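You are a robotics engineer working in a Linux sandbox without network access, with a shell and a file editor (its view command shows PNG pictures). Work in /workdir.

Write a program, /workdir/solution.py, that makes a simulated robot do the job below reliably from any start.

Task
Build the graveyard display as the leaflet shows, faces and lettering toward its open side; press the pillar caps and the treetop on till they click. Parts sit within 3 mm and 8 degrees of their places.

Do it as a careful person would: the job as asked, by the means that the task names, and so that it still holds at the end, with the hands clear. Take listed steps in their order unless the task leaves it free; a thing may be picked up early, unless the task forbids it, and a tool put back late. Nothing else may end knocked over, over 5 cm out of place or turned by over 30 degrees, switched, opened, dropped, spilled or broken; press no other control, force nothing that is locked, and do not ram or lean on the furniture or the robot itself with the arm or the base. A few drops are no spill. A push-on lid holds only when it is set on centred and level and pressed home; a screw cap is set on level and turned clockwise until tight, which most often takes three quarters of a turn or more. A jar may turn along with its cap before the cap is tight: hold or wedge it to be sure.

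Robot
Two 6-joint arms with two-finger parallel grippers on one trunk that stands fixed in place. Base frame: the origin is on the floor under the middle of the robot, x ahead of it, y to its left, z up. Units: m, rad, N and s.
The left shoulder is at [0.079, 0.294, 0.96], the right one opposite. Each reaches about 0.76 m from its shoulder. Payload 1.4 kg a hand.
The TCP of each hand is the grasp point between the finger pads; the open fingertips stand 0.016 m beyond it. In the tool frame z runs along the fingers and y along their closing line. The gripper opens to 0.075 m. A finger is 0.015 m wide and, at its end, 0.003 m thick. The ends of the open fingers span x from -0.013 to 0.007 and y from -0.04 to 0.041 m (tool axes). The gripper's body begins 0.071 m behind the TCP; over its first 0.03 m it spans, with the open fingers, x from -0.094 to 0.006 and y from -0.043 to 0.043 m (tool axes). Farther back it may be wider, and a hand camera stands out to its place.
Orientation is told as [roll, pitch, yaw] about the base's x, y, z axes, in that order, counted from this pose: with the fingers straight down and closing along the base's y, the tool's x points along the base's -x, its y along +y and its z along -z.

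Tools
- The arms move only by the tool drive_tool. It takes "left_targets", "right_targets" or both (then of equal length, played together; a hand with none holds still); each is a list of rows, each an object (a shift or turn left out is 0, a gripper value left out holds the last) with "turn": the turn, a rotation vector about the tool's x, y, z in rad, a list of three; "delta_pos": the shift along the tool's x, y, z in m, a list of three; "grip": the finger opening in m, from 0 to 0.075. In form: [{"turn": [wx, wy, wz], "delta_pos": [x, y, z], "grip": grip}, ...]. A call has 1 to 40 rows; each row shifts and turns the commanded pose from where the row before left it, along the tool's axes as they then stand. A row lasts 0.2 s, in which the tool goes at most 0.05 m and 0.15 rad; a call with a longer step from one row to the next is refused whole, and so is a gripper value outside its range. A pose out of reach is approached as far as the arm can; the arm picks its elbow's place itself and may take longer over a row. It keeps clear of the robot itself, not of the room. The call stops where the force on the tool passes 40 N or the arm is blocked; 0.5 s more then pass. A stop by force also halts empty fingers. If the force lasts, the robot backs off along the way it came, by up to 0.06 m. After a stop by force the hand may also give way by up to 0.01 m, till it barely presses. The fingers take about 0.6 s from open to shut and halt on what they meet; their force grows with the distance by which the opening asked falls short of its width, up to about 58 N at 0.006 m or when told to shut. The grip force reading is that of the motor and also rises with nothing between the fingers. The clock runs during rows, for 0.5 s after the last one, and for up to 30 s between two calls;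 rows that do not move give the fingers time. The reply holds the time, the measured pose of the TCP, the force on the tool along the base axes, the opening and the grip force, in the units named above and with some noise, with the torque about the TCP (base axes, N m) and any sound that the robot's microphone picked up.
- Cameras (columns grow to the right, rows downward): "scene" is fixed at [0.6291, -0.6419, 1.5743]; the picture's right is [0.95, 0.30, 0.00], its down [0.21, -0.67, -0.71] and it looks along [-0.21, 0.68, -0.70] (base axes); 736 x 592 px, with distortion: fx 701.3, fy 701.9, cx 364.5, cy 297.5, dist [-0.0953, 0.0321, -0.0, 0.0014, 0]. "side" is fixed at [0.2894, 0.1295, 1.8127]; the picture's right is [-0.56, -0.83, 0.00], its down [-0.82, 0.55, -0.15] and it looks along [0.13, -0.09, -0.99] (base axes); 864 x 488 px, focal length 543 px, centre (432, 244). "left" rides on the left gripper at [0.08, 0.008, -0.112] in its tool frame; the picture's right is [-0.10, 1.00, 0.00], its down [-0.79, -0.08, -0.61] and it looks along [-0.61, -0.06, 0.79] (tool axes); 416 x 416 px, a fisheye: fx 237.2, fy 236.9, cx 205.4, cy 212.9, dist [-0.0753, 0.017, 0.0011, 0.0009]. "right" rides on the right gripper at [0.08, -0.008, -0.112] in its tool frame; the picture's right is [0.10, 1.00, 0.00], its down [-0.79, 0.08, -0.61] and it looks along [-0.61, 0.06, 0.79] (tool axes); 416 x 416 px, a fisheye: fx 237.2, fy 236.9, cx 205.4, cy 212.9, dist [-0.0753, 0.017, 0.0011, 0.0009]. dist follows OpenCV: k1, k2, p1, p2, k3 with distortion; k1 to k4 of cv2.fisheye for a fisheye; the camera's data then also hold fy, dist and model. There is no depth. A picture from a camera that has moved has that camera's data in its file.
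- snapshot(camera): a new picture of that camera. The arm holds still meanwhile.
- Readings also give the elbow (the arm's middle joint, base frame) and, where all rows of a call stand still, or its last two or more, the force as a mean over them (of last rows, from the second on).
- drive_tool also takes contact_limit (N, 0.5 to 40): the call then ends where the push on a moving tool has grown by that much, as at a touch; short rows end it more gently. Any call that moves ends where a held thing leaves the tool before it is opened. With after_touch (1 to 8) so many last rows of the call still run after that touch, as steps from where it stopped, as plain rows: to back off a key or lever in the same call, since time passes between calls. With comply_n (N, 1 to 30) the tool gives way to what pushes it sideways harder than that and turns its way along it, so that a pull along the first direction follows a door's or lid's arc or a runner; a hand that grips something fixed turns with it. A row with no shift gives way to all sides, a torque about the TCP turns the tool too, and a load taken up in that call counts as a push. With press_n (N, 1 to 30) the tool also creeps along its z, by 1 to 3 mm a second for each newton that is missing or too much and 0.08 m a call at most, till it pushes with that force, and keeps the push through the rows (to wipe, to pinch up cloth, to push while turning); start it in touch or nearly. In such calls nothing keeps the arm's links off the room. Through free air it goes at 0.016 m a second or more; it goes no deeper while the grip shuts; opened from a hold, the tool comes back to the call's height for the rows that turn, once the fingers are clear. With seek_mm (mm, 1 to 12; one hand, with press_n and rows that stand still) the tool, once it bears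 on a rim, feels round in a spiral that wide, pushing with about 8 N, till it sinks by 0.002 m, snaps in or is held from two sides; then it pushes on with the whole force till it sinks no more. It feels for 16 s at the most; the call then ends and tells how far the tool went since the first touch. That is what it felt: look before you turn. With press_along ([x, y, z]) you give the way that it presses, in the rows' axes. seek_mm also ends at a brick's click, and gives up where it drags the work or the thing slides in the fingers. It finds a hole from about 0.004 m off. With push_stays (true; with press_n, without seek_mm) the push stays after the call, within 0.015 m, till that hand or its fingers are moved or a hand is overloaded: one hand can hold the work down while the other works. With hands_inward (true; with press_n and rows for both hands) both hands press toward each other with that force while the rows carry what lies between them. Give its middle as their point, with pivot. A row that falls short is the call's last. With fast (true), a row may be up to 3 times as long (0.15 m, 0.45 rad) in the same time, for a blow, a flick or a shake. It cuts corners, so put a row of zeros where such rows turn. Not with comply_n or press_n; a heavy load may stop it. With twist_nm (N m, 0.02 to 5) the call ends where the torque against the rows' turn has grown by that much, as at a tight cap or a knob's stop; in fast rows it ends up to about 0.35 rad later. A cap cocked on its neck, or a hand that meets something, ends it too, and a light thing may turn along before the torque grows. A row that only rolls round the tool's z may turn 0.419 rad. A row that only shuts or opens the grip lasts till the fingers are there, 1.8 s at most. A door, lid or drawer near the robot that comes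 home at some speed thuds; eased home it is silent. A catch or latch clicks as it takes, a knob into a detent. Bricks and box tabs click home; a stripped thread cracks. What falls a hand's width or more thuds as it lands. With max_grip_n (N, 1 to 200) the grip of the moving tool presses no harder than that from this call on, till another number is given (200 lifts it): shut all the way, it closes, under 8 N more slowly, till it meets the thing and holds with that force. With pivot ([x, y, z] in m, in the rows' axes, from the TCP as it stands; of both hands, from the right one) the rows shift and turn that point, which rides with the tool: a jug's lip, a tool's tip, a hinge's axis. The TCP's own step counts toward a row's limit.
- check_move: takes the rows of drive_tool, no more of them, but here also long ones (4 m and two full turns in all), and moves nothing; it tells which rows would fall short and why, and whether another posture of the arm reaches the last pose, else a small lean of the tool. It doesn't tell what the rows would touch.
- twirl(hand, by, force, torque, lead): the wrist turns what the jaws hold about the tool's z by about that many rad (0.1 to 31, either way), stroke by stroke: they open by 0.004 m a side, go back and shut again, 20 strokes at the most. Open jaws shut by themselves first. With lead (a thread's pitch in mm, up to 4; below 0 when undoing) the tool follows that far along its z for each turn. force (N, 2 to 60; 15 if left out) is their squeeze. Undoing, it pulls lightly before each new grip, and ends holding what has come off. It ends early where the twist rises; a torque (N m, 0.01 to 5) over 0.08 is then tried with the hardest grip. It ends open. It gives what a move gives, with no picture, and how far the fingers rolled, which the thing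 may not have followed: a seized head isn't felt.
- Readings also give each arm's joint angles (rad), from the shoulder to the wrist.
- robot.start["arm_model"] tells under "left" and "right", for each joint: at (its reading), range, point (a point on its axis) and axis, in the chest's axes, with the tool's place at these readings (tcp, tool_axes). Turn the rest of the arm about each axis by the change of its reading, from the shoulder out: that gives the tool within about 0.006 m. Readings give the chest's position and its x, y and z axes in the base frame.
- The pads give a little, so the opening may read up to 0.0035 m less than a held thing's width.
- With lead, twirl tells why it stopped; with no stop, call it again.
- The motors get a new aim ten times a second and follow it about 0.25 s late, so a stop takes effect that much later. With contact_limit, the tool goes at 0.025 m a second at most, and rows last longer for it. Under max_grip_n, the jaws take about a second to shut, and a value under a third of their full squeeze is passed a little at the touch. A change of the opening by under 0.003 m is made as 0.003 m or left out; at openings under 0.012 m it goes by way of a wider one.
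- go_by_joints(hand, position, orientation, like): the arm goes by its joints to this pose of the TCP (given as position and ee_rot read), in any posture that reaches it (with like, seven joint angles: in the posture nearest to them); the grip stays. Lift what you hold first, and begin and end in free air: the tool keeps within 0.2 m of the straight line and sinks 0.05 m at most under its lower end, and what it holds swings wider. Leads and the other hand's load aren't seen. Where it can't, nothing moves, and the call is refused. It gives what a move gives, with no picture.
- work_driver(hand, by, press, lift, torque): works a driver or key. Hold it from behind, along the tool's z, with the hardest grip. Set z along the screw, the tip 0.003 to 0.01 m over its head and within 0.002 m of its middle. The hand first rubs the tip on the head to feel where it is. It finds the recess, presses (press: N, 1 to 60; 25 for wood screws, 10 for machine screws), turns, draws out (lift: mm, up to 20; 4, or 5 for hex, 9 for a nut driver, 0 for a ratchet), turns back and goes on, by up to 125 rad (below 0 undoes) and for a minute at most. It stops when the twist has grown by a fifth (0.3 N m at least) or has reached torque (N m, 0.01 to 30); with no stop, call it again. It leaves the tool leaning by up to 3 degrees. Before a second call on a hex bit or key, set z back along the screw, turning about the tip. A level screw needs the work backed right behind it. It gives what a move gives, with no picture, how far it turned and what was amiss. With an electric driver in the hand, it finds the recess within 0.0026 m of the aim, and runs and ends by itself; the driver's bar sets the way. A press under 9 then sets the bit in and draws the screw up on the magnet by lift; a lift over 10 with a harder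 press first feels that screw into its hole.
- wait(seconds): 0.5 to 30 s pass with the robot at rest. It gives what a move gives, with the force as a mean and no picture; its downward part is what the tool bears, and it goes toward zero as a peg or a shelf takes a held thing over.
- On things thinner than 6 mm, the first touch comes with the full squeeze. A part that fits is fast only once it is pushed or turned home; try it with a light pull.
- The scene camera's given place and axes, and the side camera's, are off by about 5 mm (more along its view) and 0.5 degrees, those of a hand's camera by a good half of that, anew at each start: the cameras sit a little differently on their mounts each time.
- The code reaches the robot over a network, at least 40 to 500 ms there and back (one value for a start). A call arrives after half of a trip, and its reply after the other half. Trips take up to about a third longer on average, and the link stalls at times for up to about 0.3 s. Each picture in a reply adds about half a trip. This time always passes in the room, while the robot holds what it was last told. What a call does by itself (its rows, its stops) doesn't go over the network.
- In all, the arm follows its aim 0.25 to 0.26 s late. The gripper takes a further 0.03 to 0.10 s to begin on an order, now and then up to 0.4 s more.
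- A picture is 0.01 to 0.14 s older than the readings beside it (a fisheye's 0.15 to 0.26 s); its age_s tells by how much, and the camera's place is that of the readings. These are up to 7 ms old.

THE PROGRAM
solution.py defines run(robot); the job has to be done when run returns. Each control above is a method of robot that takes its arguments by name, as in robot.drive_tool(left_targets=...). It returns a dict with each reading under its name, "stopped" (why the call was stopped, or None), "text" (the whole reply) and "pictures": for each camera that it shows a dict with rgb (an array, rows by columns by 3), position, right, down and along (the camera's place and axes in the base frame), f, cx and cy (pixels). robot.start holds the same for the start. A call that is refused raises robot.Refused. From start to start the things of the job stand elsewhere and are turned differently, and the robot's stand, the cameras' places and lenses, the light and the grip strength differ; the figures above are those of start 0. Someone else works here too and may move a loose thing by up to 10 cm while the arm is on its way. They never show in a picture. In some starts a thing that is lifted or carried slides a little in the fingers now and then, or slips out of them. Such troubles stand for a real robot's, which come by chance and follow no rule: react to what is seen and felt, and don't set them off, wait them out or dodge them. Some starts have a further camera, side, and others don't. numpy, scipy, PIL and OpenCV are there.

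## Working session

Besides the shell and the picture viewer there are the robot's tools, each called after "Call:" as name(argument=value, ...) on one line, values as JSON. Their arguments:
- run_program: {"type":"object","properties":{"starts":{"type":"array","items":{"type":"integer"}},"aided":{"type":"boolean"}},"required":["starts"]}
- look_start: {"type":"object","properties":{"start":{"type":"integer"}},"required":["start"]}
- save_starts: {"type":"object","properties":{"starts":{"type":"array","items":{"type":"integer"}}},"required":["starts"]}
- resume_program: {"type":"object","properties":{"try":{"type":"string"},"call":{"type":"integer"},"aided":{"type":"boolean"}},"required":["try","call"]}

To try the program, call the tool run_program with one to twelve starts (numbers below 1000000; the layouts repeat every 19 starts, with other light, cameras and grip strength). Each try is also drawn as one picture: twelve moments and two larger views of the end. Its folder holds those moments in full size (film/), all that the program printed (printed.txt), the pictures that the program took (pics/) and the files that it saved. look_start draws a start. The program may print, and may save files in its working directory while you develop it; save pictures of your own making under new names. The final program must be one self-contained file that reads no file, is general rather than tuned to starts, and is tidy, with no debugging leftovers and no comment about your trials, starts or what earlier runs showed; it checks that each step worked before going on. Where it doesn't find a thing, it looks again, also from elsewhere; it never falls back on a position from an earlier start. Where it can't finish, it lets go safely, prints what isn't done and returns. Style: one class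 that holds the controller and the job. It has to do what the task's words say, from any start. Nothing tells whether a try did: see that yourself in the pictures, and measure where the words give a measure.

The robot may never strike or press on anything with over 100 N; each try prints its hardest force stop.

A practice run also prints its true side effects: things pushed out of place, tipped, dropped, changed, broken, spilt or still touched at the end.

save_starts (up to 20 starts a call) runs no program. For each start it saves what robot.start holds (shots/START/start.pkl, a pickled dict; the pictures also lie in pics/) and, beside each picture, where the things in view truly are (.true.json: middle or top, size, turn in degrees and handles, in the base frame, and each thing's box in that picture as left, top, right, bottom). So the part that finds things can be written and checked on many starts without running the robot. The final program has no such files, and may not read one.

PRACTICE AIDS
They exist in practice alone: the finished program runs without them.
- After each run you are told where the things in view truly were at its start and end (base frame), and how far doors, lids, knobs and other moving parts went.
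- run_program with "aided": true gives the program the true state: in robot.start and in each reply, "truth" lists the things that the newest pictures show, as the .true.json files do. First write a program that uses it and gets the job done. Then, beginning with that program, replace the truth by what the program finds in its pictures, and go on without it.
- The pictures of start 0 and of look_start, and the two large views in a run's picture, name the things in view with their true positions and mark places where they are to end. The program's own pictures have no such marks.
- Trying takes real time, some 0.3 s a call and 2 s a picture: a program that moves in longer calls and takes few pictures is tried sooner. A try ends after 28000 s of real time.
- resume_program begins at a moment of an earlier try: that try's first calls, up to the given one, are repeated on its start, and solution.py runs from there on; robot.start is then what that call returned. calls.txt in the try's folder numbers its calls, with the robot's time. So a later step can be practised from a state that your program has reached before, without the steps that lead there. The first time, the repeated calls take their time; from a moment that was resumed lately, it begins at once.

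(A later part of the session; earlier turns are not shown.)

Call:
run_program(starts=[96,97,98,100,101,102,103,106,108,112], aided=false)

```text
start 96: the program ran to its end; ended at 1196 s after 546 calls; force stops 0; side effects: none; picture: runs/045_start96/film.png
truly, at the start (base frame, m): display plinth middle [0.456, 0.021, 0.753], turned -91.0 degrees; stone pillar middle [0.563, 0.245, 0.772], turned 86.0 degrees; stone pillar middle [0.279, 0.262, 0.772], turned -115.0 degrees; stone pillar middle [0.284, 0.193, 0.772], turned 37.0 degrees; stone pillar middle [0.339, 0.22, 0.772], turned 169.0 degrees; fence panel middle [0.535, 0.205, 0.766], turned -90.0 degrees; fence panel middle [0.497, 0.205, 0.766], turned -90.0 degrees; fence panel middle [0.459, 0.205, 0.766], turned -90.0 degrees; headstone middle [0.567, -0.131, 0.767], turned 146.0 degrees; stone cross middle [0.5, -0.191, 0.773], turned -90.0 degrees; tree trunk middle [0.5, -0.245, 0.78], turned -90.0 degrees; moss mound middle [0.275, -0.075, 0.753], turned -167.0 degrees; orange model pumpkin middle [0.354, -0.195, 0.755], turned -104.0 degrees; yellow model pumpkin middle [0.636, -0.271, 0.752], turned 127.0 degrees; model ghost middle [0.391, -0.1, 0.76], turned 51.0 degrees; tiny doll middle [0.3, -0.212, 0.762], turned 9.0 degrees
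truly, at the end (base frame, m): display plinth middle [0.456, 0.022, 0.753], turned -91.0 degrees; stone pillar middle [0.387, -0.045, 0.776], turned 89.0 degrees; stone pillar middle [0.39, 0.091, 0.776], turned 89.0 degrees; stone pillar middle [0.523, -0.047, 0.776], turned -91.0 degrees; stone pillar middle [0.526, 0.089, 0.776], turned -91.0 degrees; fence panel middle [0.456, -0.046, 0.778], turned -1.0 degrees; fence panel middle [0.458, 0.09, 0.778], turned -1.0 degrees; fence panel middle [0.524, 0.021, 0.778], turned -91.0 degrees; headstone middle [0.494, 0.017, 0.771], turned -91.0 degrees; stone cross middle [0.493, -0.021, 0.773], turned -91.0 degrees; tree trunk middle [0.493, 0.057, 0.779], turned -66.0 degrees; moss mound middle [0.46, 0.018, 0.757], turned -91.0 degrees; orange model pumpkin middle [0.449, -0.019, 0.771], turned -56.0 degrees; yellow model pumpkin middle [0.416, 0.059, 0.768], turned 171.0 degrees; model ghost middle [0.456, 0.06, 0.776], turned -89.0 degrees; tiny doll middle [0.408, 0.017, 0.778], turned -91.0 degrees

start 97: the program ran to its end; ended at 1607 s after 625 calls; force stops 0; side effects: none; picture: runs/045_start97/film.png
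truly, at the start (base frame, m): display plinth middle [0.498, 0.115, 0.753], turned -92.0 degrees; stone pillar middle [0.278, 0.394, 0.772], turned 77.0 degrees; stone pillar middle [0.293, 0.256, 0.772], turned 135.0 degrees; stone pillar middle [0.368, 0.201, 0.772], turned -70.0 degrees; stone pillar middle [0.356, 0.293, 0.772], turned 171.0 degrees; fence panel middle [0.535, 0.305, 0.766], turned -90.0 degrees; fence panel middle [0.497, 0.305, 0.766], turned -90.0 degrees; fence panel middle [0.459, 0.305, 0.766], turned -90.0 degrees; headstone middle [0.546, -0.015, 0.745], turned -30.0 degrees; stone cross middle [0.5, -0.091, 0.773], turned -90.0 degrees; tree trunk middle [0.5, -0.145, 0.78], turned -90.0 degrees; moss mound middle [0.307, 0.011, 0.753], turned -82.0 degrees; orange model pumpkin middle [0.304, 0.173, 0.755], turned -43.0 degrees; yellow model pumpkin middle [0.308, 0.062, 0.752], turned -43.0 degrees; model ghost middle [0.361, 0.032, 0.76], turned 139.0 degrees; tiny doll middle [0.287, -0.097, 0.762], turned 135.0 degrees
truly, at the end (base frame, m): display plinth middle [0.499, 0.114, 0.753], turned -92.0 degrees; stone pillar middle [0.565, 0.044, 0.776], turned -2.0 degrees; stone pillar middle [0.433, 0.185, 0.776], turned 88.0 degrees; stone pillar middle [0.569, 0.18, 0.776], turned -2.0 degrees; stone pillar middle [0.428, 0.049, 0.776], turned 178.0 degrees; fence panel middle [0.497, 0.046, 0.778], turned 178.0 degrees; fence panel middle [0.567, 0.112, 0.778], turned 88.0 degrees; fence panel middle [0.502, 0.182, 0.778], turned -2.0 degrees; headstone middle [0.537, 0.109, 0.771], turned -93.0 degrees; stone cross middle [0.535, 0.071, 0.773], turned -90.0 degrees; tree trunk middle [0.536, 0.149, 0.779], turned -57.0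 degrees; moss mound middle [0.502, 0.111, 0.757], turned -92.0 degrees; orange model pumpkin middle [0.492, 0.073, 0.771], turned -86.0 degrees; yellow model pumpkin middle [0.458, 0.152, 0.768], turned -63.0 degrees; model ghost middle [0.499, 0.152, 0.776], turned -90.0 degrees; tiny doll middle [0.45, 0.11, 0.778], turned -93.0 degrees

start 98: the program ran to its end; ended at 1226 s after 569 calls; force stops 0; side effects: none; picture: runs/045_start98/film.png
truly, at the start (base frame, m): display plinth middle [0.494, 0.046, 0.753], turned -89.0 degrees; stone pillar middle [0.405, 0.186, 0.772], turned -5.0 degrees; stone pillar middle [0.285, 0.21, 0.772], turned -171.0 degrees; stone pillar middle [0.321, 0.288, 0.772], turned -166.0 degrees; stone pillar middle [0.267, 0.292, 0.772], turned 152.0 degrees; fence panel middle [0.535, 0.255, 0.766], turned -90.0 degrees; fence panel middle [0.497, 0.255, 0.766], turned -90.0 degrees; fence panel middle [0.459, 0.255, 0.766], turned -90.0 degrees; headstone middle [0.425, -0.131, 0.767], turned 92.0 degrees; stone cross middle [0.5, -0.141, 0.773], turned -90.0 degrees; tree trunk middle [0.5, -0.195, 0.78], turned -90.0 degrees; moss mound middle [0.274, -0.113, 0.753], turned -52.0 degrees; orange model pumpkin middle [0.325, -0.113, 0.755], turned -89.0 degrees; yellow model pumpkin middle [0.403, -0.198, 0.752], turned -156.0 degrees; model ghost middle [0.368, -0.076, 0.76], turned -90.0 degrees; tiny doll middle [0.572, -0.122, 0.762], turned -49.0 degrees
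truly, at the end (base frame, m): display plinth middle [0.494, 0.046, 0.753], turned -89.0 degrees; stone pillar middle [0.562, 0.114, 0.776], turned 1.0 degrees; stone pillar middle [0.563, -0.022, 0.776], turned 91.0 degrees; stone pillar middle [0.425, 0.113, 0.776], turned 180.0 degrees; stone pillar middle [0.427, -0.023, 0.776], turned 91.0 degrees; fence panel middle [0.495, -0.023, 0.778], turned 1.0 degrees; fence panel middle [0.494, 0.114, 0.778], turned 1.0 degrees; fence panel middle [0.562, 0.046, 0.778], turned -89.0 degrees; headstone middle [0.532, 0.042, 0.771], turned -89.0 degrees; stone cross middle [0.533, 0.004, 0.773], turned -89.0 degrees; tree trunk middle [0.53, 0.082, 0.779], turned -64.0 degrees; moss mound middle [0.498, 0.041, 0.757], turned -89.0 degrees; orange model pumpkin middle [0.488, 0.005, 0.771], turned 106.0 degrees; yellow model pumpkin middle [0.452, 0.082, 0.768], turned -122.0 degrees; model ghost middle [0.492, 0.084, 0.776], turned -90.0 degrees; tiny doll middle [0.446, 0.04, 0.778], turned -89.0 degrees

start 100: the program ran to its end; ended at 1616 s after 774 calls; force stops 0; side effects: none; picture: runs/045_start100/film.png
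truly, at the start (base frame, m): display plinth middle [0.589, 0.019, 0.753], turned -84.0 degrees; stone pillar middle [0.446, 0.264, 0.772], turned 17.0 degrees; stone pillar middle [0.463, 0.009, 0.772], turned -19.0 degrees; stone pillar middle [0.461, 0.156, 0.772], turned 29.0 degrees; stone pillar middle [0.429, 0.196, 0.772], turned -172.0 degrees; fence panel middle [0.635, 0.205, 0.766], turned -90.0 degrees; fence panel middle [0.597, 0.205, 0.766], turned -90.0 degrees; fence panel middle [0.559, 0.205, 0.766], turned -90.0 degrees; headstone middle [0.712, -0.264, 0.767], turned -148.0 degrees; stone cross middle [0.6, -0.191, 0.773], turned -90.0 degrees; tree trunk middle [0.6, -0.245, 0.78], turned -90.0 degrees; moss mound middle [0.458, -0.101, 0.753], turned 85.0 degrees; orange model pumpkin middle [0.39, -0.07, 0.755], turned 146.0 degrees; yellow model pumpkin middle [0.485, -0.268, 0.752], turned -168.0 degrees; model ghost middle [0.658, -0.222, 0.76], turned -119.0 degrees; tiny doll middle [0.655, -0.303, 0.762], turned -24.0 degrees
truly, at the end (base frame, m): display plinth middle [0.448, 0.013, 0.753], turned -83.0 degrees; stone pillar middle [0.524, -0.046, 0.776], turned 7.0 degrees; stone pillar middle [0.389, -0.062, 0.776], turned -83.0 degrees; stone pillar middle [0.373, 0.072, 0.776], turned 7.0 degrees; stone pillar middle [0.508, 0.089, 0.776], turned -173.0 degrees; fence panel middle [0.456, -0.055, 0.778], turned 7.0 degrees; fence panel middle [0.44, 0.08, 0.778], turned 7.0 degrees; fence panel middle [0.516, 0.022, 0.778], turned -83.0 degrees; headstone middle [0.487, 0.013, 0.771], turned -83.0 degrees; stone cross middle [0.491, -0.024, 0.773], turned -84.0 degrees; tree trunk middle [0.48, 0.053, 0.779], turned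 -59.0 degrees; moss mound middle [0.452, 0.009, 0.757], turned 97.0 degrees; orange model pumpkin middle [0.447, -0.029, 0.771], turned 135.0 degrees; yellow model pumpkin middle [0.402, 0.044, 0.768], turned 51.0 degrees; model ghost middle [0.442, 0.051, 0.776], turned -84.0 degrees; tiny doll middle [0.401, 0.001, 0.778], turned -84.0 degrees

start 101: the program ran to its end; ended at 1656 s after 775 calls; force stops 0; side effects: none; picture: runs/045_start101/film.png
truly, at the start (base frame, m): display plinth middle [0.574, 0.132, 0.753], turned -89.0 degrees; stone pillar middle [0.425, 0.283, 0.772], turned 27.0 degrees; stone pillar middle [0.457, 0.176, 0.772], turned 67.0 degrees; stone pillar middle [0.706, 0.357, 0.772], turned -50.0 degrees; stone pillar middle [0.458, 0.242, 0.772], turned -128.0 degrees; fence panel middle [0.635, 0.305, 0.766], turned -90.0 degrees; fence panel middle [0.597, 0.305, 0.766], turned -90.0 degrees; fence panel middle [0.559, 0.305, 0.766], turned -90.0 degrees; headstone middle [0.645, -0.223, 0.767], turned -15.0 degrees; stone cross middle [0.6, -0.091, 0.773], turned -90.0 degrees; tree trunk middle [0.6, -0.145, 0.78], turned -90.0 degrees; moss mound middle [0.649, -0.002, 0.753], turned -114.0 degrees; orange model pumpkin middle [0.52, 0.252, 0.755], turned 160.0 degrees; yellow model pumpkin middle [0.476, 0.337, 0.752], turned 94.0 degrees; model ghost middle [0.738, -0.182, 0.76], turned 156.0 degrees; tiny doll middle [0.449, 0.011, 0.762], turned -155.0 degrees
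truly, at the end (base frame, m): display plinth middle [0.448, 0.138, 0.753], turned -87.0 degrees; stone pillar middle [0.519, 0.073, 0.776], turned 3.0 degrees; stone pillar middle [0.513, 0.209, 0.776], turned -87.0 degrees; stone pillar middle [0.383, 0.067, 0.776], turned -87.0 degrees; stone pillar middle [0.377, 0.203, 0.776], turned 92.0 degrees; fence panel middle [0.451, 0.07, 0.778], turned -177.0 degrees; fence panel middle [0.446, 0.206, 0.778], turned -177.0 degrees; fence panel middle [0.516, 0.142, 0.778], turned 92.0 degrees; headstone middle [0.487, 0.136, 0.771], turned -88.0 degrees; stone cross middle [0.488, 0.098, 0.773], turned -87.0 degrees; tree trunk middle [0.482, 0.175, 0.779], turned -51.0 degrees; moss mound middle [0.452, 0.134, 0.757], turned -88.0 degrees; orange model pumpkin middle [0.444, 0.096, 0.771], turned 120.0 degrees; yellow model pumpkin middle [0.404, 0.172, 0.768], turned 59.0 degrees; model ghost middle [0.444, 0.176, 0.776], turned -89.0 degrees; tiny doll middle [0.4, 0.129, 0.778], turned -88.0 degrees

start 102: the program ran to its end; ended at 1452 s after 674 calls; force stops 0; side effects: none; picture: runs/045_start102/film.png
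truly, at the start (base frame, m): display plinth middle [0.609, 0.001, 0.753], turned -40.0 degrees; stone pillar middle [0.35, 0.056, 0.772], turned 129.0 degrees; stone pillar middle [0.537, 0.31, 0.772], turned -75.0 degrees; stone pillar middle [0.496, -0.08, 0.772], turned -39.0 degrees; stone pillar middle [0.377, 0.105, 0.772], turned 14.0 degrees; fence panel middle [0.516, 0.17, 0.766], turned -45.0 degrees; fence panel middle [0.489, 0.143, 0.766], turned -45.0 degrees; fence panel middle [0.462, 0.116, 0.766], turned -45.0 degrees; headstone middle [0.564, 0.166, 0.767], turned 111.0 degrees; stone cross middle [0.771, -0.135, 0.773], turned -45.0 degrees; tree trunk middle [0.81, -0.173, 0.78], turned -45.0 degrees; moss mound middle [0.427, -0.088, 0.753], turned -79.0 degrees; orange model pumpkin middle [0.559, -0.238, 0.755], turned 52.0 degrees; yellow model pumpkin middle [0.621, -0.224, 0.752], turned 99.0 degrees; model ghost middle [0.448, 0.022, 0.76], turned 160.0 degrees; tiny doll middle [0.581, -0.19, 0.762], turned 87.0 degrees
truly, at the end (base frame, m): display plinth middle [0.486, -0.085, 0.753], turned -41.0 degrees; stone pillar middle [0.34, 0.05, 0.772], turned 103.0 degrees; stone pillar middle [0.537, 0.31, 0.772], turned -75.0 degrees; stone pillar middle [0.648, -0.305, 0.772], turned -90.0 degrees; stone pillar middle [0.377, 0.105, 0.772], turned 14.0 degrees; fence panel middle [0.516, 0.17, 0.766], turned -45.0 degrees; fence panel middle [0.489, 0.143, 0.766], turned -45.0 degrees; fence panel middle [0.462, 0.116, 0.766], turned -45.0 degrees; headstone middle [0.514, -0.058, 0.771], turned -40.0 degrees; stone cross middle [0.543, -0.083, 0.773], turned 141.0 degrees; tree trunk middle [0.91, -0.154, 0.747], turned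 18.0 degrees; moss mound middle [0.492, -0.084, 0.757], turned 139.0 degrees; orange model pumpkin middle [0.514, -0.116, 0.771], turned -92.0 degrees; yellow model pumpkin middle [0.432, -0.093, 0.768], turned 137.0 degrees; model ghost middle [0.456, -0.061, 0.776], turned -41.0 degrees; tiny doll middle [0.459, -0.125, 0.778], turned -38.0 degrees

start 103: the program ran to its end; ended at 1244 s after 627 calls; force stops 0; side effects: none; picture: runs/045_start103/film.png
truly, at the start (base frame, m): display plinth middle [0.595, 0.121, 0.753], turned -93.0 degrees; stone pillar middle [0.419, 0.39, 0.772], turned 149.0 degrees; stone pillar middle [0.5, 0.363, 0.772], turned -5.0 degrees; stone pillar middle [0.464, 0.301, 0.772], turned -54.0 degrees; stone pillar middle [0.396, 0.236, 0.772], turned 110.0 degrees; fence panel middle [0.635, 0.305, 0.766], turned -90.0 degrees; fence panel middle [0.597, 0.305, 0.766], turned -90.0 degrees; fence panel middle [0.559, 0.305, 0.766], turned -90.0 degrees; headstone middle [0.454, -0.126, 0.767], turned -126.0 degrees; stone cross middle [0.6, -0.091, 0.773], turned -90.0 degrees; tree trunk middle [0.6, -0.145, 0.78], turned -90.0 degrees; moss mound middle [0.431, -0.07, 0.753], turned 176.0 degrees; orange model pumpkin middle [0.39, -0.019, 0.755], turned 92.0 degrees; yellow model pumpkin middle [0.468, 0.127, 0.752], turned -55.0 degrees; model ghost middle [0.543, 0.0, 0.76], turned -116.0 degrees; tiny doll middle [0.494, -0.02, 0.762], turned -154.0 degrees
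truly, at the end (base frame, m): display plinth middle [0.449, 0.126, 0.753], turned -91.0 degrees; stone pillar middle [0.516, 0.057, 0.776], turned 89.0 degrees; stone pillar middle [0.38, 0.059, 0.776], turned -1.0 degrees; stone pillar middle [0.382, 0.195, 0.776], turned -91.0 degrees; stone pillar middle [0.518, 0.193, 0.776], turned 89.0 degrees; fence panel middle [0.448, 0.057, 0.778], turned 179.0 degrees; fence panel middle [0.45, 0.194, 0.778], turned 179.0 degrees; fence panel middle [0.516, 0.125, 0.778], turned 89.0 degrees; headstone middle [0.487, 0.121, 0.771], turned -91.0 degrees; stone cross middle [0.486, 0.083, 0.773], turned -90.0 degrees; tree trunk middle [0.486, 0.162, 0.779], turned -43.0 degrees; moss mound middle [0.453, 0.122, 0.757], turned 89.0 degrees; orange model pumpkin middle [0.442, 0.085, 0.771], turned 106.0 degrees; yellow model pumpkin middle [0.407, 0.162, 0.768], turned -65.0 degrees; model ghost middle [0.448, 0.163, 0.776], turned -91.0 degrees; tiny doll middle [0.4, 0.121, 0.778], turned -90.0 degrees

start 106: the program ran to its end; ended at 1321 s after 624 calls; force stops 0; side effects: none; picture: runs/045_start106/film.png
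truly, at the start (base frame, m): display plinth middle [0.545, 0.077, 0.753], turned -97.0 degrees; stone pillar middle [0.444, 0.347, 0.772], turned 5.0 degrees; stone pillar middle [0.454, 0.225, 0.772], turned 66.0 degrees; stone pillar middle [0.375, 0.27, 0.772], turned 3.0 degrees; stone pillar middle [0.676, 0.336, 0.772], turned 88.0 degrees; fence panel middle [0.635, 0.255, 0.766], turned -90.0 degrees; fence panel middle [0.597, 0.255, 0.766], turned -90.0 degrees; fence panel middle [0.559, 0.255, 0.766], turned -90.0 degrees; headstone middle [0.483, -0.145, 0.767], turned -160.0 degrees; stone cross middle [0.6, -0.141, 0.773], turned -90.0 degrees; tree trunk middle [0.6, -0.195, 0.78], turned -90.0 degrees; moss mound middle [0.664, -0.06, 0.753], turned 73.0 degrees; orange model pumpkin middle [0.398, 0.046, 0.755], turned 96.0 degrees; yellow model pumpkin middle [0.385, 0.112, 0.752], turned 1.0 degrees; model ghost middle [0.411, -0.134, 0.76], turned 99.0 degrees; tiny doll middle [0.668, -0.181, 0.762], turned 165.0 degrees
truly, at the end (base frame, m): display plinth middle [0.451, 0.039, 0.753], turned -95.0 degrees; stone pillar middle [0.525, 0.101, 0.776], turned -5.0 degrees; stone pillar middle [0.513, -0.034, 0.776], turned 85.0 degrees; stone pillar middle [0.389, 0.113, 0.776], turned -6.0 degrees; stone pillar middle [0.377, -0.023, 0.776], turned -5.0 degrees; fence panel middle [0.445, -0.029, 0.778], turned -5.0 degrees; fence panel middle [0.457, 0.107, 0.778], turned -5.0 degrees; fence panel middle [0.519, 0.034, 0.778], turned -95.0 degrees; headstone middle [0.489, 0.032, 0.771], turned -94.0 degrees; stone cross middle [0.486, -0.005, 0.773], turned -95.0 degrees; tree trunk middle [0.49, 0.072, 0.779], turned -56.0 degrees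; moss mound middle [0.455, 0.035, 0.757], turned 85.0 degrees; orange model pumpkin middle [0.441, -0.001, 0.771], turned -95.0 degrees; yellow model pumpkin middle [0.412, 0.079, 0.768], turned -154.0 degrees; model ghost middle [0.452, 0.078, 0.776], turned -94.0 degrees; tiny doll middle [0.402, 0.038, 0.778], turned -98.0 degrees

start 108: the program ran to its end; ended at 3183 s after 1128 calls; force stops 0; side effects: yard pillar on the floor; yard cap on the floor; picture: runs/045_start108/film.png
truly, at the start (base frame, m): display plinth middle [0.376, 0.064, 0.753], turned -86.0 degrees; stone pillar middle [0.293, 0.188, 0.772], turned -106.0 degrees; stone pillar middle [0.313, 0.292, 0.772], turned 161.0 degrees; stone pillar middle [0.544, 0.345, 0.772], turned -51.0 degrees; stone pillar middle [0.59, 0.304, 0.772], turned 29.0 degrees; fence panel middle [0.485, 0.255, 0.766], turned -90.0 degrees; fence panel middle [0.447, 0.255, 0.766], turned -90.0 degrees; fence panel middle [0.409, 0.255, 0.766], turned -90.0 degrees; headstone middle [0.375, -0.125, 0.767], turned 29.0 degrees; stone cross middle [0.45, -0.141, 0.773], turned -90.0 degrees; tree trunk middle [0.45, -0.195, 0.78], turned -90.0 degrees; moss mound middle [0.235, 0.027, 0.753], turned -140.0 degrees; orange model pumpkin middle [0.294, -0.089, 0.755], turned -107.0 degrees; yellow model pumpkin middle [0.509, -0.147, 0.752], turned 106.0 degrees; model ghost middle [0.363, -0.236, 0.76], turned -176.0 degrees; tiny doll middle [0.354, -0.168, 0.762], turned -3.0 degrees
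truly, at the end (base frame, m): display plinth middle [0.364, 0.017, 0.753], turned -79.0 degrees; stone pillar middle [0.444, -0.036, 0.776], turned 11.0 degrees; stone pillar middle [0.061, 0.595, 0.01], turned 86.0 degrees; stone pillar middle [0.284, 0.071, 0.776], turned -169.0 degrees; stone pillar middle [0.31, -0.063, 0.776], turned 11.0 degrees; fence panel middle [0.377, -0.049, 0.778], turned 11.0 degrees; fence panel middle [0.311, 0.254, 0.742], turned -40.0 degrees; fence panel middle [0.508, 0.109, 0.742], turned -93.0 degrees; headstone middle [0.412, 0.045, 0.761], turned -130.0 degrees; stone cross middle [0.409, -0.016, 0.773], turned -79.0 degrees; tree trunk middle [0.427, 0.169, 0.747], turned -95.0 degrees; moss mound middle [0.368, 0.014, 0.757], turned -78.0 degrees; orange model pumpkin middle [0.366, -0.023, 0.771], turned 107.0 degrees; yellow model pumpkin middle [0.345, 0.155, 0.75], turned 108.0 degrees; model ghost middle [0.404, 0.015, 0.766], turned 24.0 degrees; tiny doll middle [0.309, -0.153, 0.751], turned 1.0 degrees

start 112: the program ran to its end; ended at 1635 s after 682 calls; force stops 0; side effects: none; picture: runs/045_start112/film.png
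truly, at the start (base frame, m): display plinth middle [0.567, 0.113, 0.753], turned -90.0 degrees; stone pillar middle [0.413, 0.227, 0.772], turned -149.0 degrees; stone pillar middle [0.507, 0.285, 0.772], turned -49.0 degrees; stone pillar middle [0.499, -0.02, 0.772], turned 74.0 degrees; stone pillar middle [0.503, 0.348, 0.772], turned -59.0 degrees; fence panel middle [0.635, 0.305, 0.766], turned -90.0 degrees; fence panel middle [0.597, 0.305, 0.766], turned -90.0 degrees; fence panel middle [0.559, 0.305, 0.766], turned -90.0 degrees; headstone middle [0.485, 0.231, 0.767], turned -91.0 degrees; stone cross middle [0.6, -0.091, 0.773], turned -90.0 degrees; tree trunk middle [0.6, -0.145, 0.78], turned -90.0 degrees; moss mound middle [0.447, 0.149, 0.753], turned -76.0 degrees; orange model pumpkin middle [0.386, -0.088, 0.755], turned 97.0 degrees; yellow model pumpkin middle [0.378, -0.159, 0.752], turned -115.0 degrees; model ghost middle [0.64, -0.183, 0.76], turned -165.0 degrees; tiny doll middle [0.645, -0.011, 0.762], turned -144.0 degrees
truly, at the end (base frame, m): display plinth middle [0.449, 0.121, 0.753], turned -89.0 degrees; stone pillar middle [0.517, 0.19, 0.776], turned -179.0 degrees; stone pillar middle [0.38, 0.188, 0.776], turned 1.0 degrees; stone pillar middle [0.383, 0.052, 0.776], turned 1.0 degrees; stone pillar middle [0.519, 0.054, 0.776], turned -89.0 degrees; fence panel middle [0.451, 0.053, 0.778], turned 1.0 degrees; fence panel middle [0.449, 0.189, 0.778], turned 1.0 degrees; fence panel middle [0.518, 0.122, 0.778], turned 91.0 degrees; headstone middle [0.488, 0.117, 0.771], turned -89.0 degrees; stone cross middle [0.488, 0.08, 0.773], turned -89.0 degrees; tree trunk middle [0.485, 0.158, 0.779], turned 32.0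 degrees; moss mound middle [0.454, 0.117, 0.757], turned -89.0 degrees; orange model pumpkin middle [0.444, 0.079, 0.771], turned 124.0 degrees; yellow model pumpkin middle [0.407, 0.156, 0.768], turned 82.0 degrees; model ghost middle [0.447, 0.159, 0.776], turned -90.0 degrees; tiny doll middle [0.401, 0.115, 0.778], turned -86.0 degrees
```

```bash
cd /workdir && cp -r src tmp/src_045; python tools/brief.py 045 0
```

```text
== 045_start100
221 PLAN t488 doll [661.5 -290.6] right cost 12.3 to [482.9 -194.1] tilts 40 40 w22 z16 lean False
   224 TROUBLE there is no room for the hand 
226 PLAN t502 doll [660.4 -287.8] right cost 6.2 to [463.4 -224.6] tilts 40 40 w22 z16 lean False
   228 TROUBLE the doll is not where it was 
236 PLAN t529 doll [658.7 -289.6] right cost 8.0 to [463.3 -224.7] tilts 40 40 w22 z16 lean False (more of these hidden)
   238 TROUBLE the doll is not where it was 
   422 GAP cap [420.5 143.1 740.0] -662/768 
636 PLAN t1308 treetop [406.9 -119.5] right cost 6.9 to treetop tilts 51 34 w17 z6 lean False
   715 TROUBLE the treetop does not go in 
   The graveyard display is built. 
   774 END t 1615.9 cpu 132 real 1549 mem 251 plans 32
== 045_start101
179 PLAN t410 headstone [650.4 -229.7] right cost 8.0 to [468.9 -57.4] tilts 30 19 w10 z42 lean True
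   181 TROUBLE there is no room for the hand 
182 PLAN t419 headstone [646.6 -218.9] right cost 13.6 to [468.9 -57.5] tilts 29 2 w10 z42 lean True
   184 TROUBLE there is no room for the hand 
185 PLAN t433 headstone [645.8 -204.8] right cost 11.3 to [399.6 3.5] tilts 31 11 w30 z34 lean True (more of these hidden)
   192 TROUBLE the fingers did not get the headstone 
194 PLAN t458 headstone [655.9 -188.4] right cost 8.2 to [399.7 3.5] tilts 22 5 w10 z42 lean False
   196 TROUBLE there is no room for the hand  (more of these hidden)
225 PLAN t533 headstone [394.5 9.5] left cost 0.9 to headstone tilts 10 13 w11 z49 lean False
   295 TROUBLE the headstone does not go in 
   352 GAP trunk [606.7 -150.7 744.0] -782/799 
   The graveyard display is built. 
   775 END t 1655.9 cpu 126 real 1479 mem 246 plans 35
== 045_start102
206 PLAN t479 cross [370.6 44.4] right cost 2.1 to cross tilts 20 20 w28 z42 lean False
   214 TROUBLE the fingers did not get the cross 
215 PLAN t501 cross [371.3 44.0] right cost 2.1 to cross tilts 19 20 w28 z42 lean False
   222 TROUBLE the fingers did not get the cross 
224 PLAN t515 cross [368.6 43.2] right cost 1.7 to cross tilts 8 20 w28 z42 lean False (more of these hidden)
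   232 TROUBLE the fingers did not get the cross  (more of these hidden)
241 PLAN t549 cross [374.5 54.8] left cost 3.6 to [396.6 18.3] tilts 7 0 w28 z42 lean False
250 PLAN t575 cross [371.8 51.4] left cost 4.0 to [396.6 18.4] tilts 23 10 w28 z42 lean False
258 PLAN t590 cross [372.1 51.1] left cost 5.9 to [396.6 18.4] tilts 13 30 w28 z42 lean False (more of these hidden)
   341 TROUBLE there is no room for the hand 
   376 TROUBLE there is no room for the hand 
   450 TROUBLE the cross is not where it was 
655 PLAN t1402 trunk [813.9 -175.6] right cost 13.0 to trunk tilts 73 70 w14 z54 lean True
   661 ! stopped in row 4 (right hand): the held thing left the tool; the commanded pose is now the measured one ['stopped in row 4 (right hand): the hel 
   661 TROUBLE the trunk has slipped out of the fingers 
   667 TROUBLE no way to move the trunk 
   667 TROUBLE no way to move the trunk 
   673 TROUBLE no way to move the trunk  (more of these hidden)
   Not done: trunk, back left pillar, back right pillar, front left pillar, front right pillar, back fence, left fence, right fence, back left cap, back  
   674 END t 1452.2 cpu 126 real 1017 mem 248 plans 48
== 045_start103
   The graveyard display is built. 
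   627 END t 1244.3 cpu 99 real 1102 mem 248 plans 24
== 045_start106
560 PLAN t1162 treetop [485.7 -80.7] right cost 6.4 to treetop tilts 15 73 w17 z6 lean False
   569 TROUBLE the plinth is not where it was 
572 PLAN t1192 treetop [432.6 39.7] right cost 7.8 to treetop tilts 18 74 w17 z5 lean False
   574 TROUBLE the plinth is not where it was 
   1 623 PLACED front right pillar [0.3 -0.0 -4.5 2.7 2.1 1.2] False 3 3
   The graveyard display is built. 
   624 END t 1321.0 cpu 97 real 1171 mem 246 plans 27
== 045_start108
76 PLAN t220 mound [234.6 30.3] right cost 9.3 to [280.8 -111.3] tilts 40 40 w24 z20 lean False
   81 TROUBLE the fingers do not get to the mound 
148 PLAN t373 headstone [373.7 -122.6] left cost 3.7 to headstone tilts 20 20 w10 z28 lean False
   229 TROUBLE the headstone does not go in 
638 PLAN t1394 treetop [359.8 -194.8] right cost 4.5 to treetop tilts 17 70 w17 z4 lean False
   650 TROUBLE the plinth is not where it was 
651 PLAN t1425 treetop [407.9 102.2] right cost 11.3 to [369.3 -215.1] tilts 70 17 w17 z5 lean False
   652 ! None ['heard: thud, thud, thud'] 
657 PLAN t1441 treetop [368.9 -211.3] left cost 4.3 to treetop tilts 50 34 w17 z6 lean False
   660 TROUBLE there is no room for the hand 
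   664 GAP trunk [298.6 -75.3 743.4] -858/1308 
   664 GAP pillar [327.2 -110.6 744.0] -4662/5027 
   664 GAP fence [333.0 -42.8 755.8] -4145/4479 
662 PLAN t1460 treetop [368.3 -210.2] left cost 5.8 to treetop tilts 34 51 w17 z6 lean False
   671 TROUBLE the plinth is not where it was 
   674 GAP yellow pumpkin [314.4 47.8 757.1] -468/665 
   674 GAP headstone [401.4 23.5 743.8] -985/1120 
   674 GAP ghost [352.9 57.3 755.7] -651/984 
   674 GAP fence [429.1 33.5 755.4] -1626/2421 
   676 GAP yellow pumpkin [314.4 47.8 757.1] -313/478 
   676 GAP headstone [401.5 23.8 743.8] -1109/1379 
   678 GAP headstone [401.5 23.6 743.8] -1366/1727  (more of these hidden)
   681 GAP ghost [352.7 57.0 755.7] -606/881 
   0 681 PLACED ghost [-2.6 3.4 5.0 0.0 -1.1 3.9] False 2 4
   692 GAP fence [349.9 85.8 755.8] -1409/2178  (more of these hidden)
   694 GAP pillar [416.5 100.1 744.0] -437/591 
681 PLAN t1520 aside treetop [288.2 450.1] left cost 1.1 to [320.6 175.0] tilts 15 34 w17 z6 lean False
   703 TROUBLE no way to move the headstone 
   703 TROUBLE no way to move the headstone 
   0 720 PLACED back right pillar [0.7 -0.9 -3.5 -0.3 -0.4 -11.1] False 1 1
   0 735 PLACED back right pillar [0.8 -0.1 -3.5 0.3 0.0 -11.1] False 2 2
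748 PLAN t1791 aside ghost [356.0 60.3] left cost 0.3 to [322.1 299.1] tilts 1 0 w22 z20 lean False
   751 TROUBLE there is no room for the hand 
   0 762 PLACED back right pillar [1.5 -0.1 -3.8 0.1 -0.2 -12.2] False 3 3 (more of these hidden)
762 PLAN t1848 aside ghost [360.7 84.1] right cost 7.2 to [380.5 -111.1] tilts 54 40 w22 z20 lean False
   770 TROUBLE the fingers did not get the ghost 
772 PLAN t1884 aside ghost [362.0 84.5] right cost 4.7 to [380.5 -111.1] tilts 54 40 w22 z20 lean False
   782 TROUBLE the fingers did not get the ghost 
783 PLAN t1906 aside ghost [361.2 86.4] left cost 0.7 to [322.2 299.1] tilts 15 10 w22 z20 lean False
   791 TROUBLE the fingers did not get the ghost  (more of these hidden)
   0 801 PLACED front right pillar [0.9 -0.5 -4.0 1.2 -0.3 -0.8] False 4 4
801 PLAN t1968 aside ghost [379.7 77.1] left cost 6.4 to [322.2 299.1] tilts 25 0 w22 z20 lean False (more of these hidden)
   0 820 PLACED front right pillar [0.9 -0.8 -5.6 1.3 0.2 -0.8] False 2 2
   0 839 PLACED back fence [-0.0 -2.0 -2.4 1.0 -3.8 3.4] False 0 3
   0 839 PLACED front right pillar [0.9 -0.8 -5.7 3.7 0.6 1.4] False 3 3 (more of these hidden)
   842 GAP pillar [415.9 99.7 744.0] -354/544  (more of these hidden)
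   843 ! None ['left hand out of reach, approached as far as the arm can: row 7 (row 7: joint 4 at its end (1 is at the shoulder); short by 0.003 m and 0 
   845 ! None ['left hand out of reach, approached as far as the arm can: row 1 (row 1: joint 4 at its end (1 is at the shoulder); short by 0.005 m and 0 
   845 TROUBLE the fingers do not get to the ghost 
   846 ! None ['left hand out of reach, approached as far as the arm can: row 1 (row 1: joint 4 at its end (1 is at the shoulder); short by 0.009 m and 0  (more of these hidden)
   0 855 PLACED right fence [-1.5 -0.3 -1.8 0.2 2.8 -0.7] False 4 4
   0 855 PLACED back fence [-0.0 -2.0 -2.4 1.0 -3.8 3.4] False 0 4
   0 873 PLACED right fence [-1.5 -0.5 -1.8 0.2 2.8 -0.7] False 4 4
   0 873 PLACED back fence [-0.0 -2.0 -2.4 1.0 -3.8 3.4] False 0 3 (more of these hidden)
   876 TROUBLE there is no room for the hand  (more of these hidden)
896 PLAN t2334 aside ghost [420.6 74.8] right cost 1.6 to [370.4 -191.1] tilts 19 10 w22 z20 lean False (more of these hidden)
   0 917 PLACED left fence [1.5 0.4 -0.2 0.4 -3.8 -0.2] False 0 4
   925 TROUBLE the fingers do not get to the ghost 
   941 TROUBLE the fingers do not get to the ghost  (more of these hidden)
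   0 967 PLACED right fence [-2.8 -0.4 -1.5 0.4 5.0 -0.4] False 4 4 (more of these hidden)
   0 967 PLACED front left pillar [-0.9 -0.0 -4.3 0.9 -1.0 -1.8] False 3 3
   0 967 PLACED back left pillar [3.6 -3.4 0.0 6.6 5.0 -8.8] False 2 4
   0 985 PLACED left fence [1.5 0.4 -0.2 0.4 -3.8 -0.2] False 0 4
   0 985 PLACED front left pillar [-0.9 -0.7 -5.5 0.2 -0.1 -0.7] False 3 3
   0 985 PLACED back left pillar [4.5 -4.7 0.0 8.4 7.1 -6.9] False 1 2
   0 998 PLACED left fence [1.5 0.4 -0.2 0.4 -3.8 -0.2] False 0 4 (more of these hidden)
   0 998 PLACED front left pillar [-0.8 -0.3 -5.5 0.2 -0.1 -0.7] False 2 2 (more of these hidden)
   0 998 PLACED back left pillar [6.1 -6.2 3.2 4.2 5.3 -1.3] False 1 2 (more of these hidden)
   1102 TROUBLE the ghost is not where it was 
   Not done: yellow pumpkin, headstone, doll, ghost, trunk, treetop. 
   1128 END t 3182.7 cpu 422 real 2662 mem 254 plans 55
== 045_start112
284 PLAN t700 trunk [597.6 -138.2] right cost 1.6 to trunk tilts 40 40 w14 z54 lean False
   287 TROUBLE there is no room for the hand 
   The graveyard display is built. 
   682 END t 1634.4 cpu 107 real 1463 mem 248 plans 26
== 045_start96
   The graveyard display is built. 
   546 END t 1196.2 cpu 95 real 1077 mem 247 plans 20
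== 045_start97
   1 624 PLACED back right pillar [0.4 0.9 3.1 -0.4 -0.6 1.3] False 1 1
   The graveyard display is built. 
   625 END t 1607.1 cpu 118 real 1418 mem 251 plans 23
== 045_start98
   The graveyard display is built. 
   569 END t 1226.2 cpu 116 real 1110 mem 248 plans 22
```

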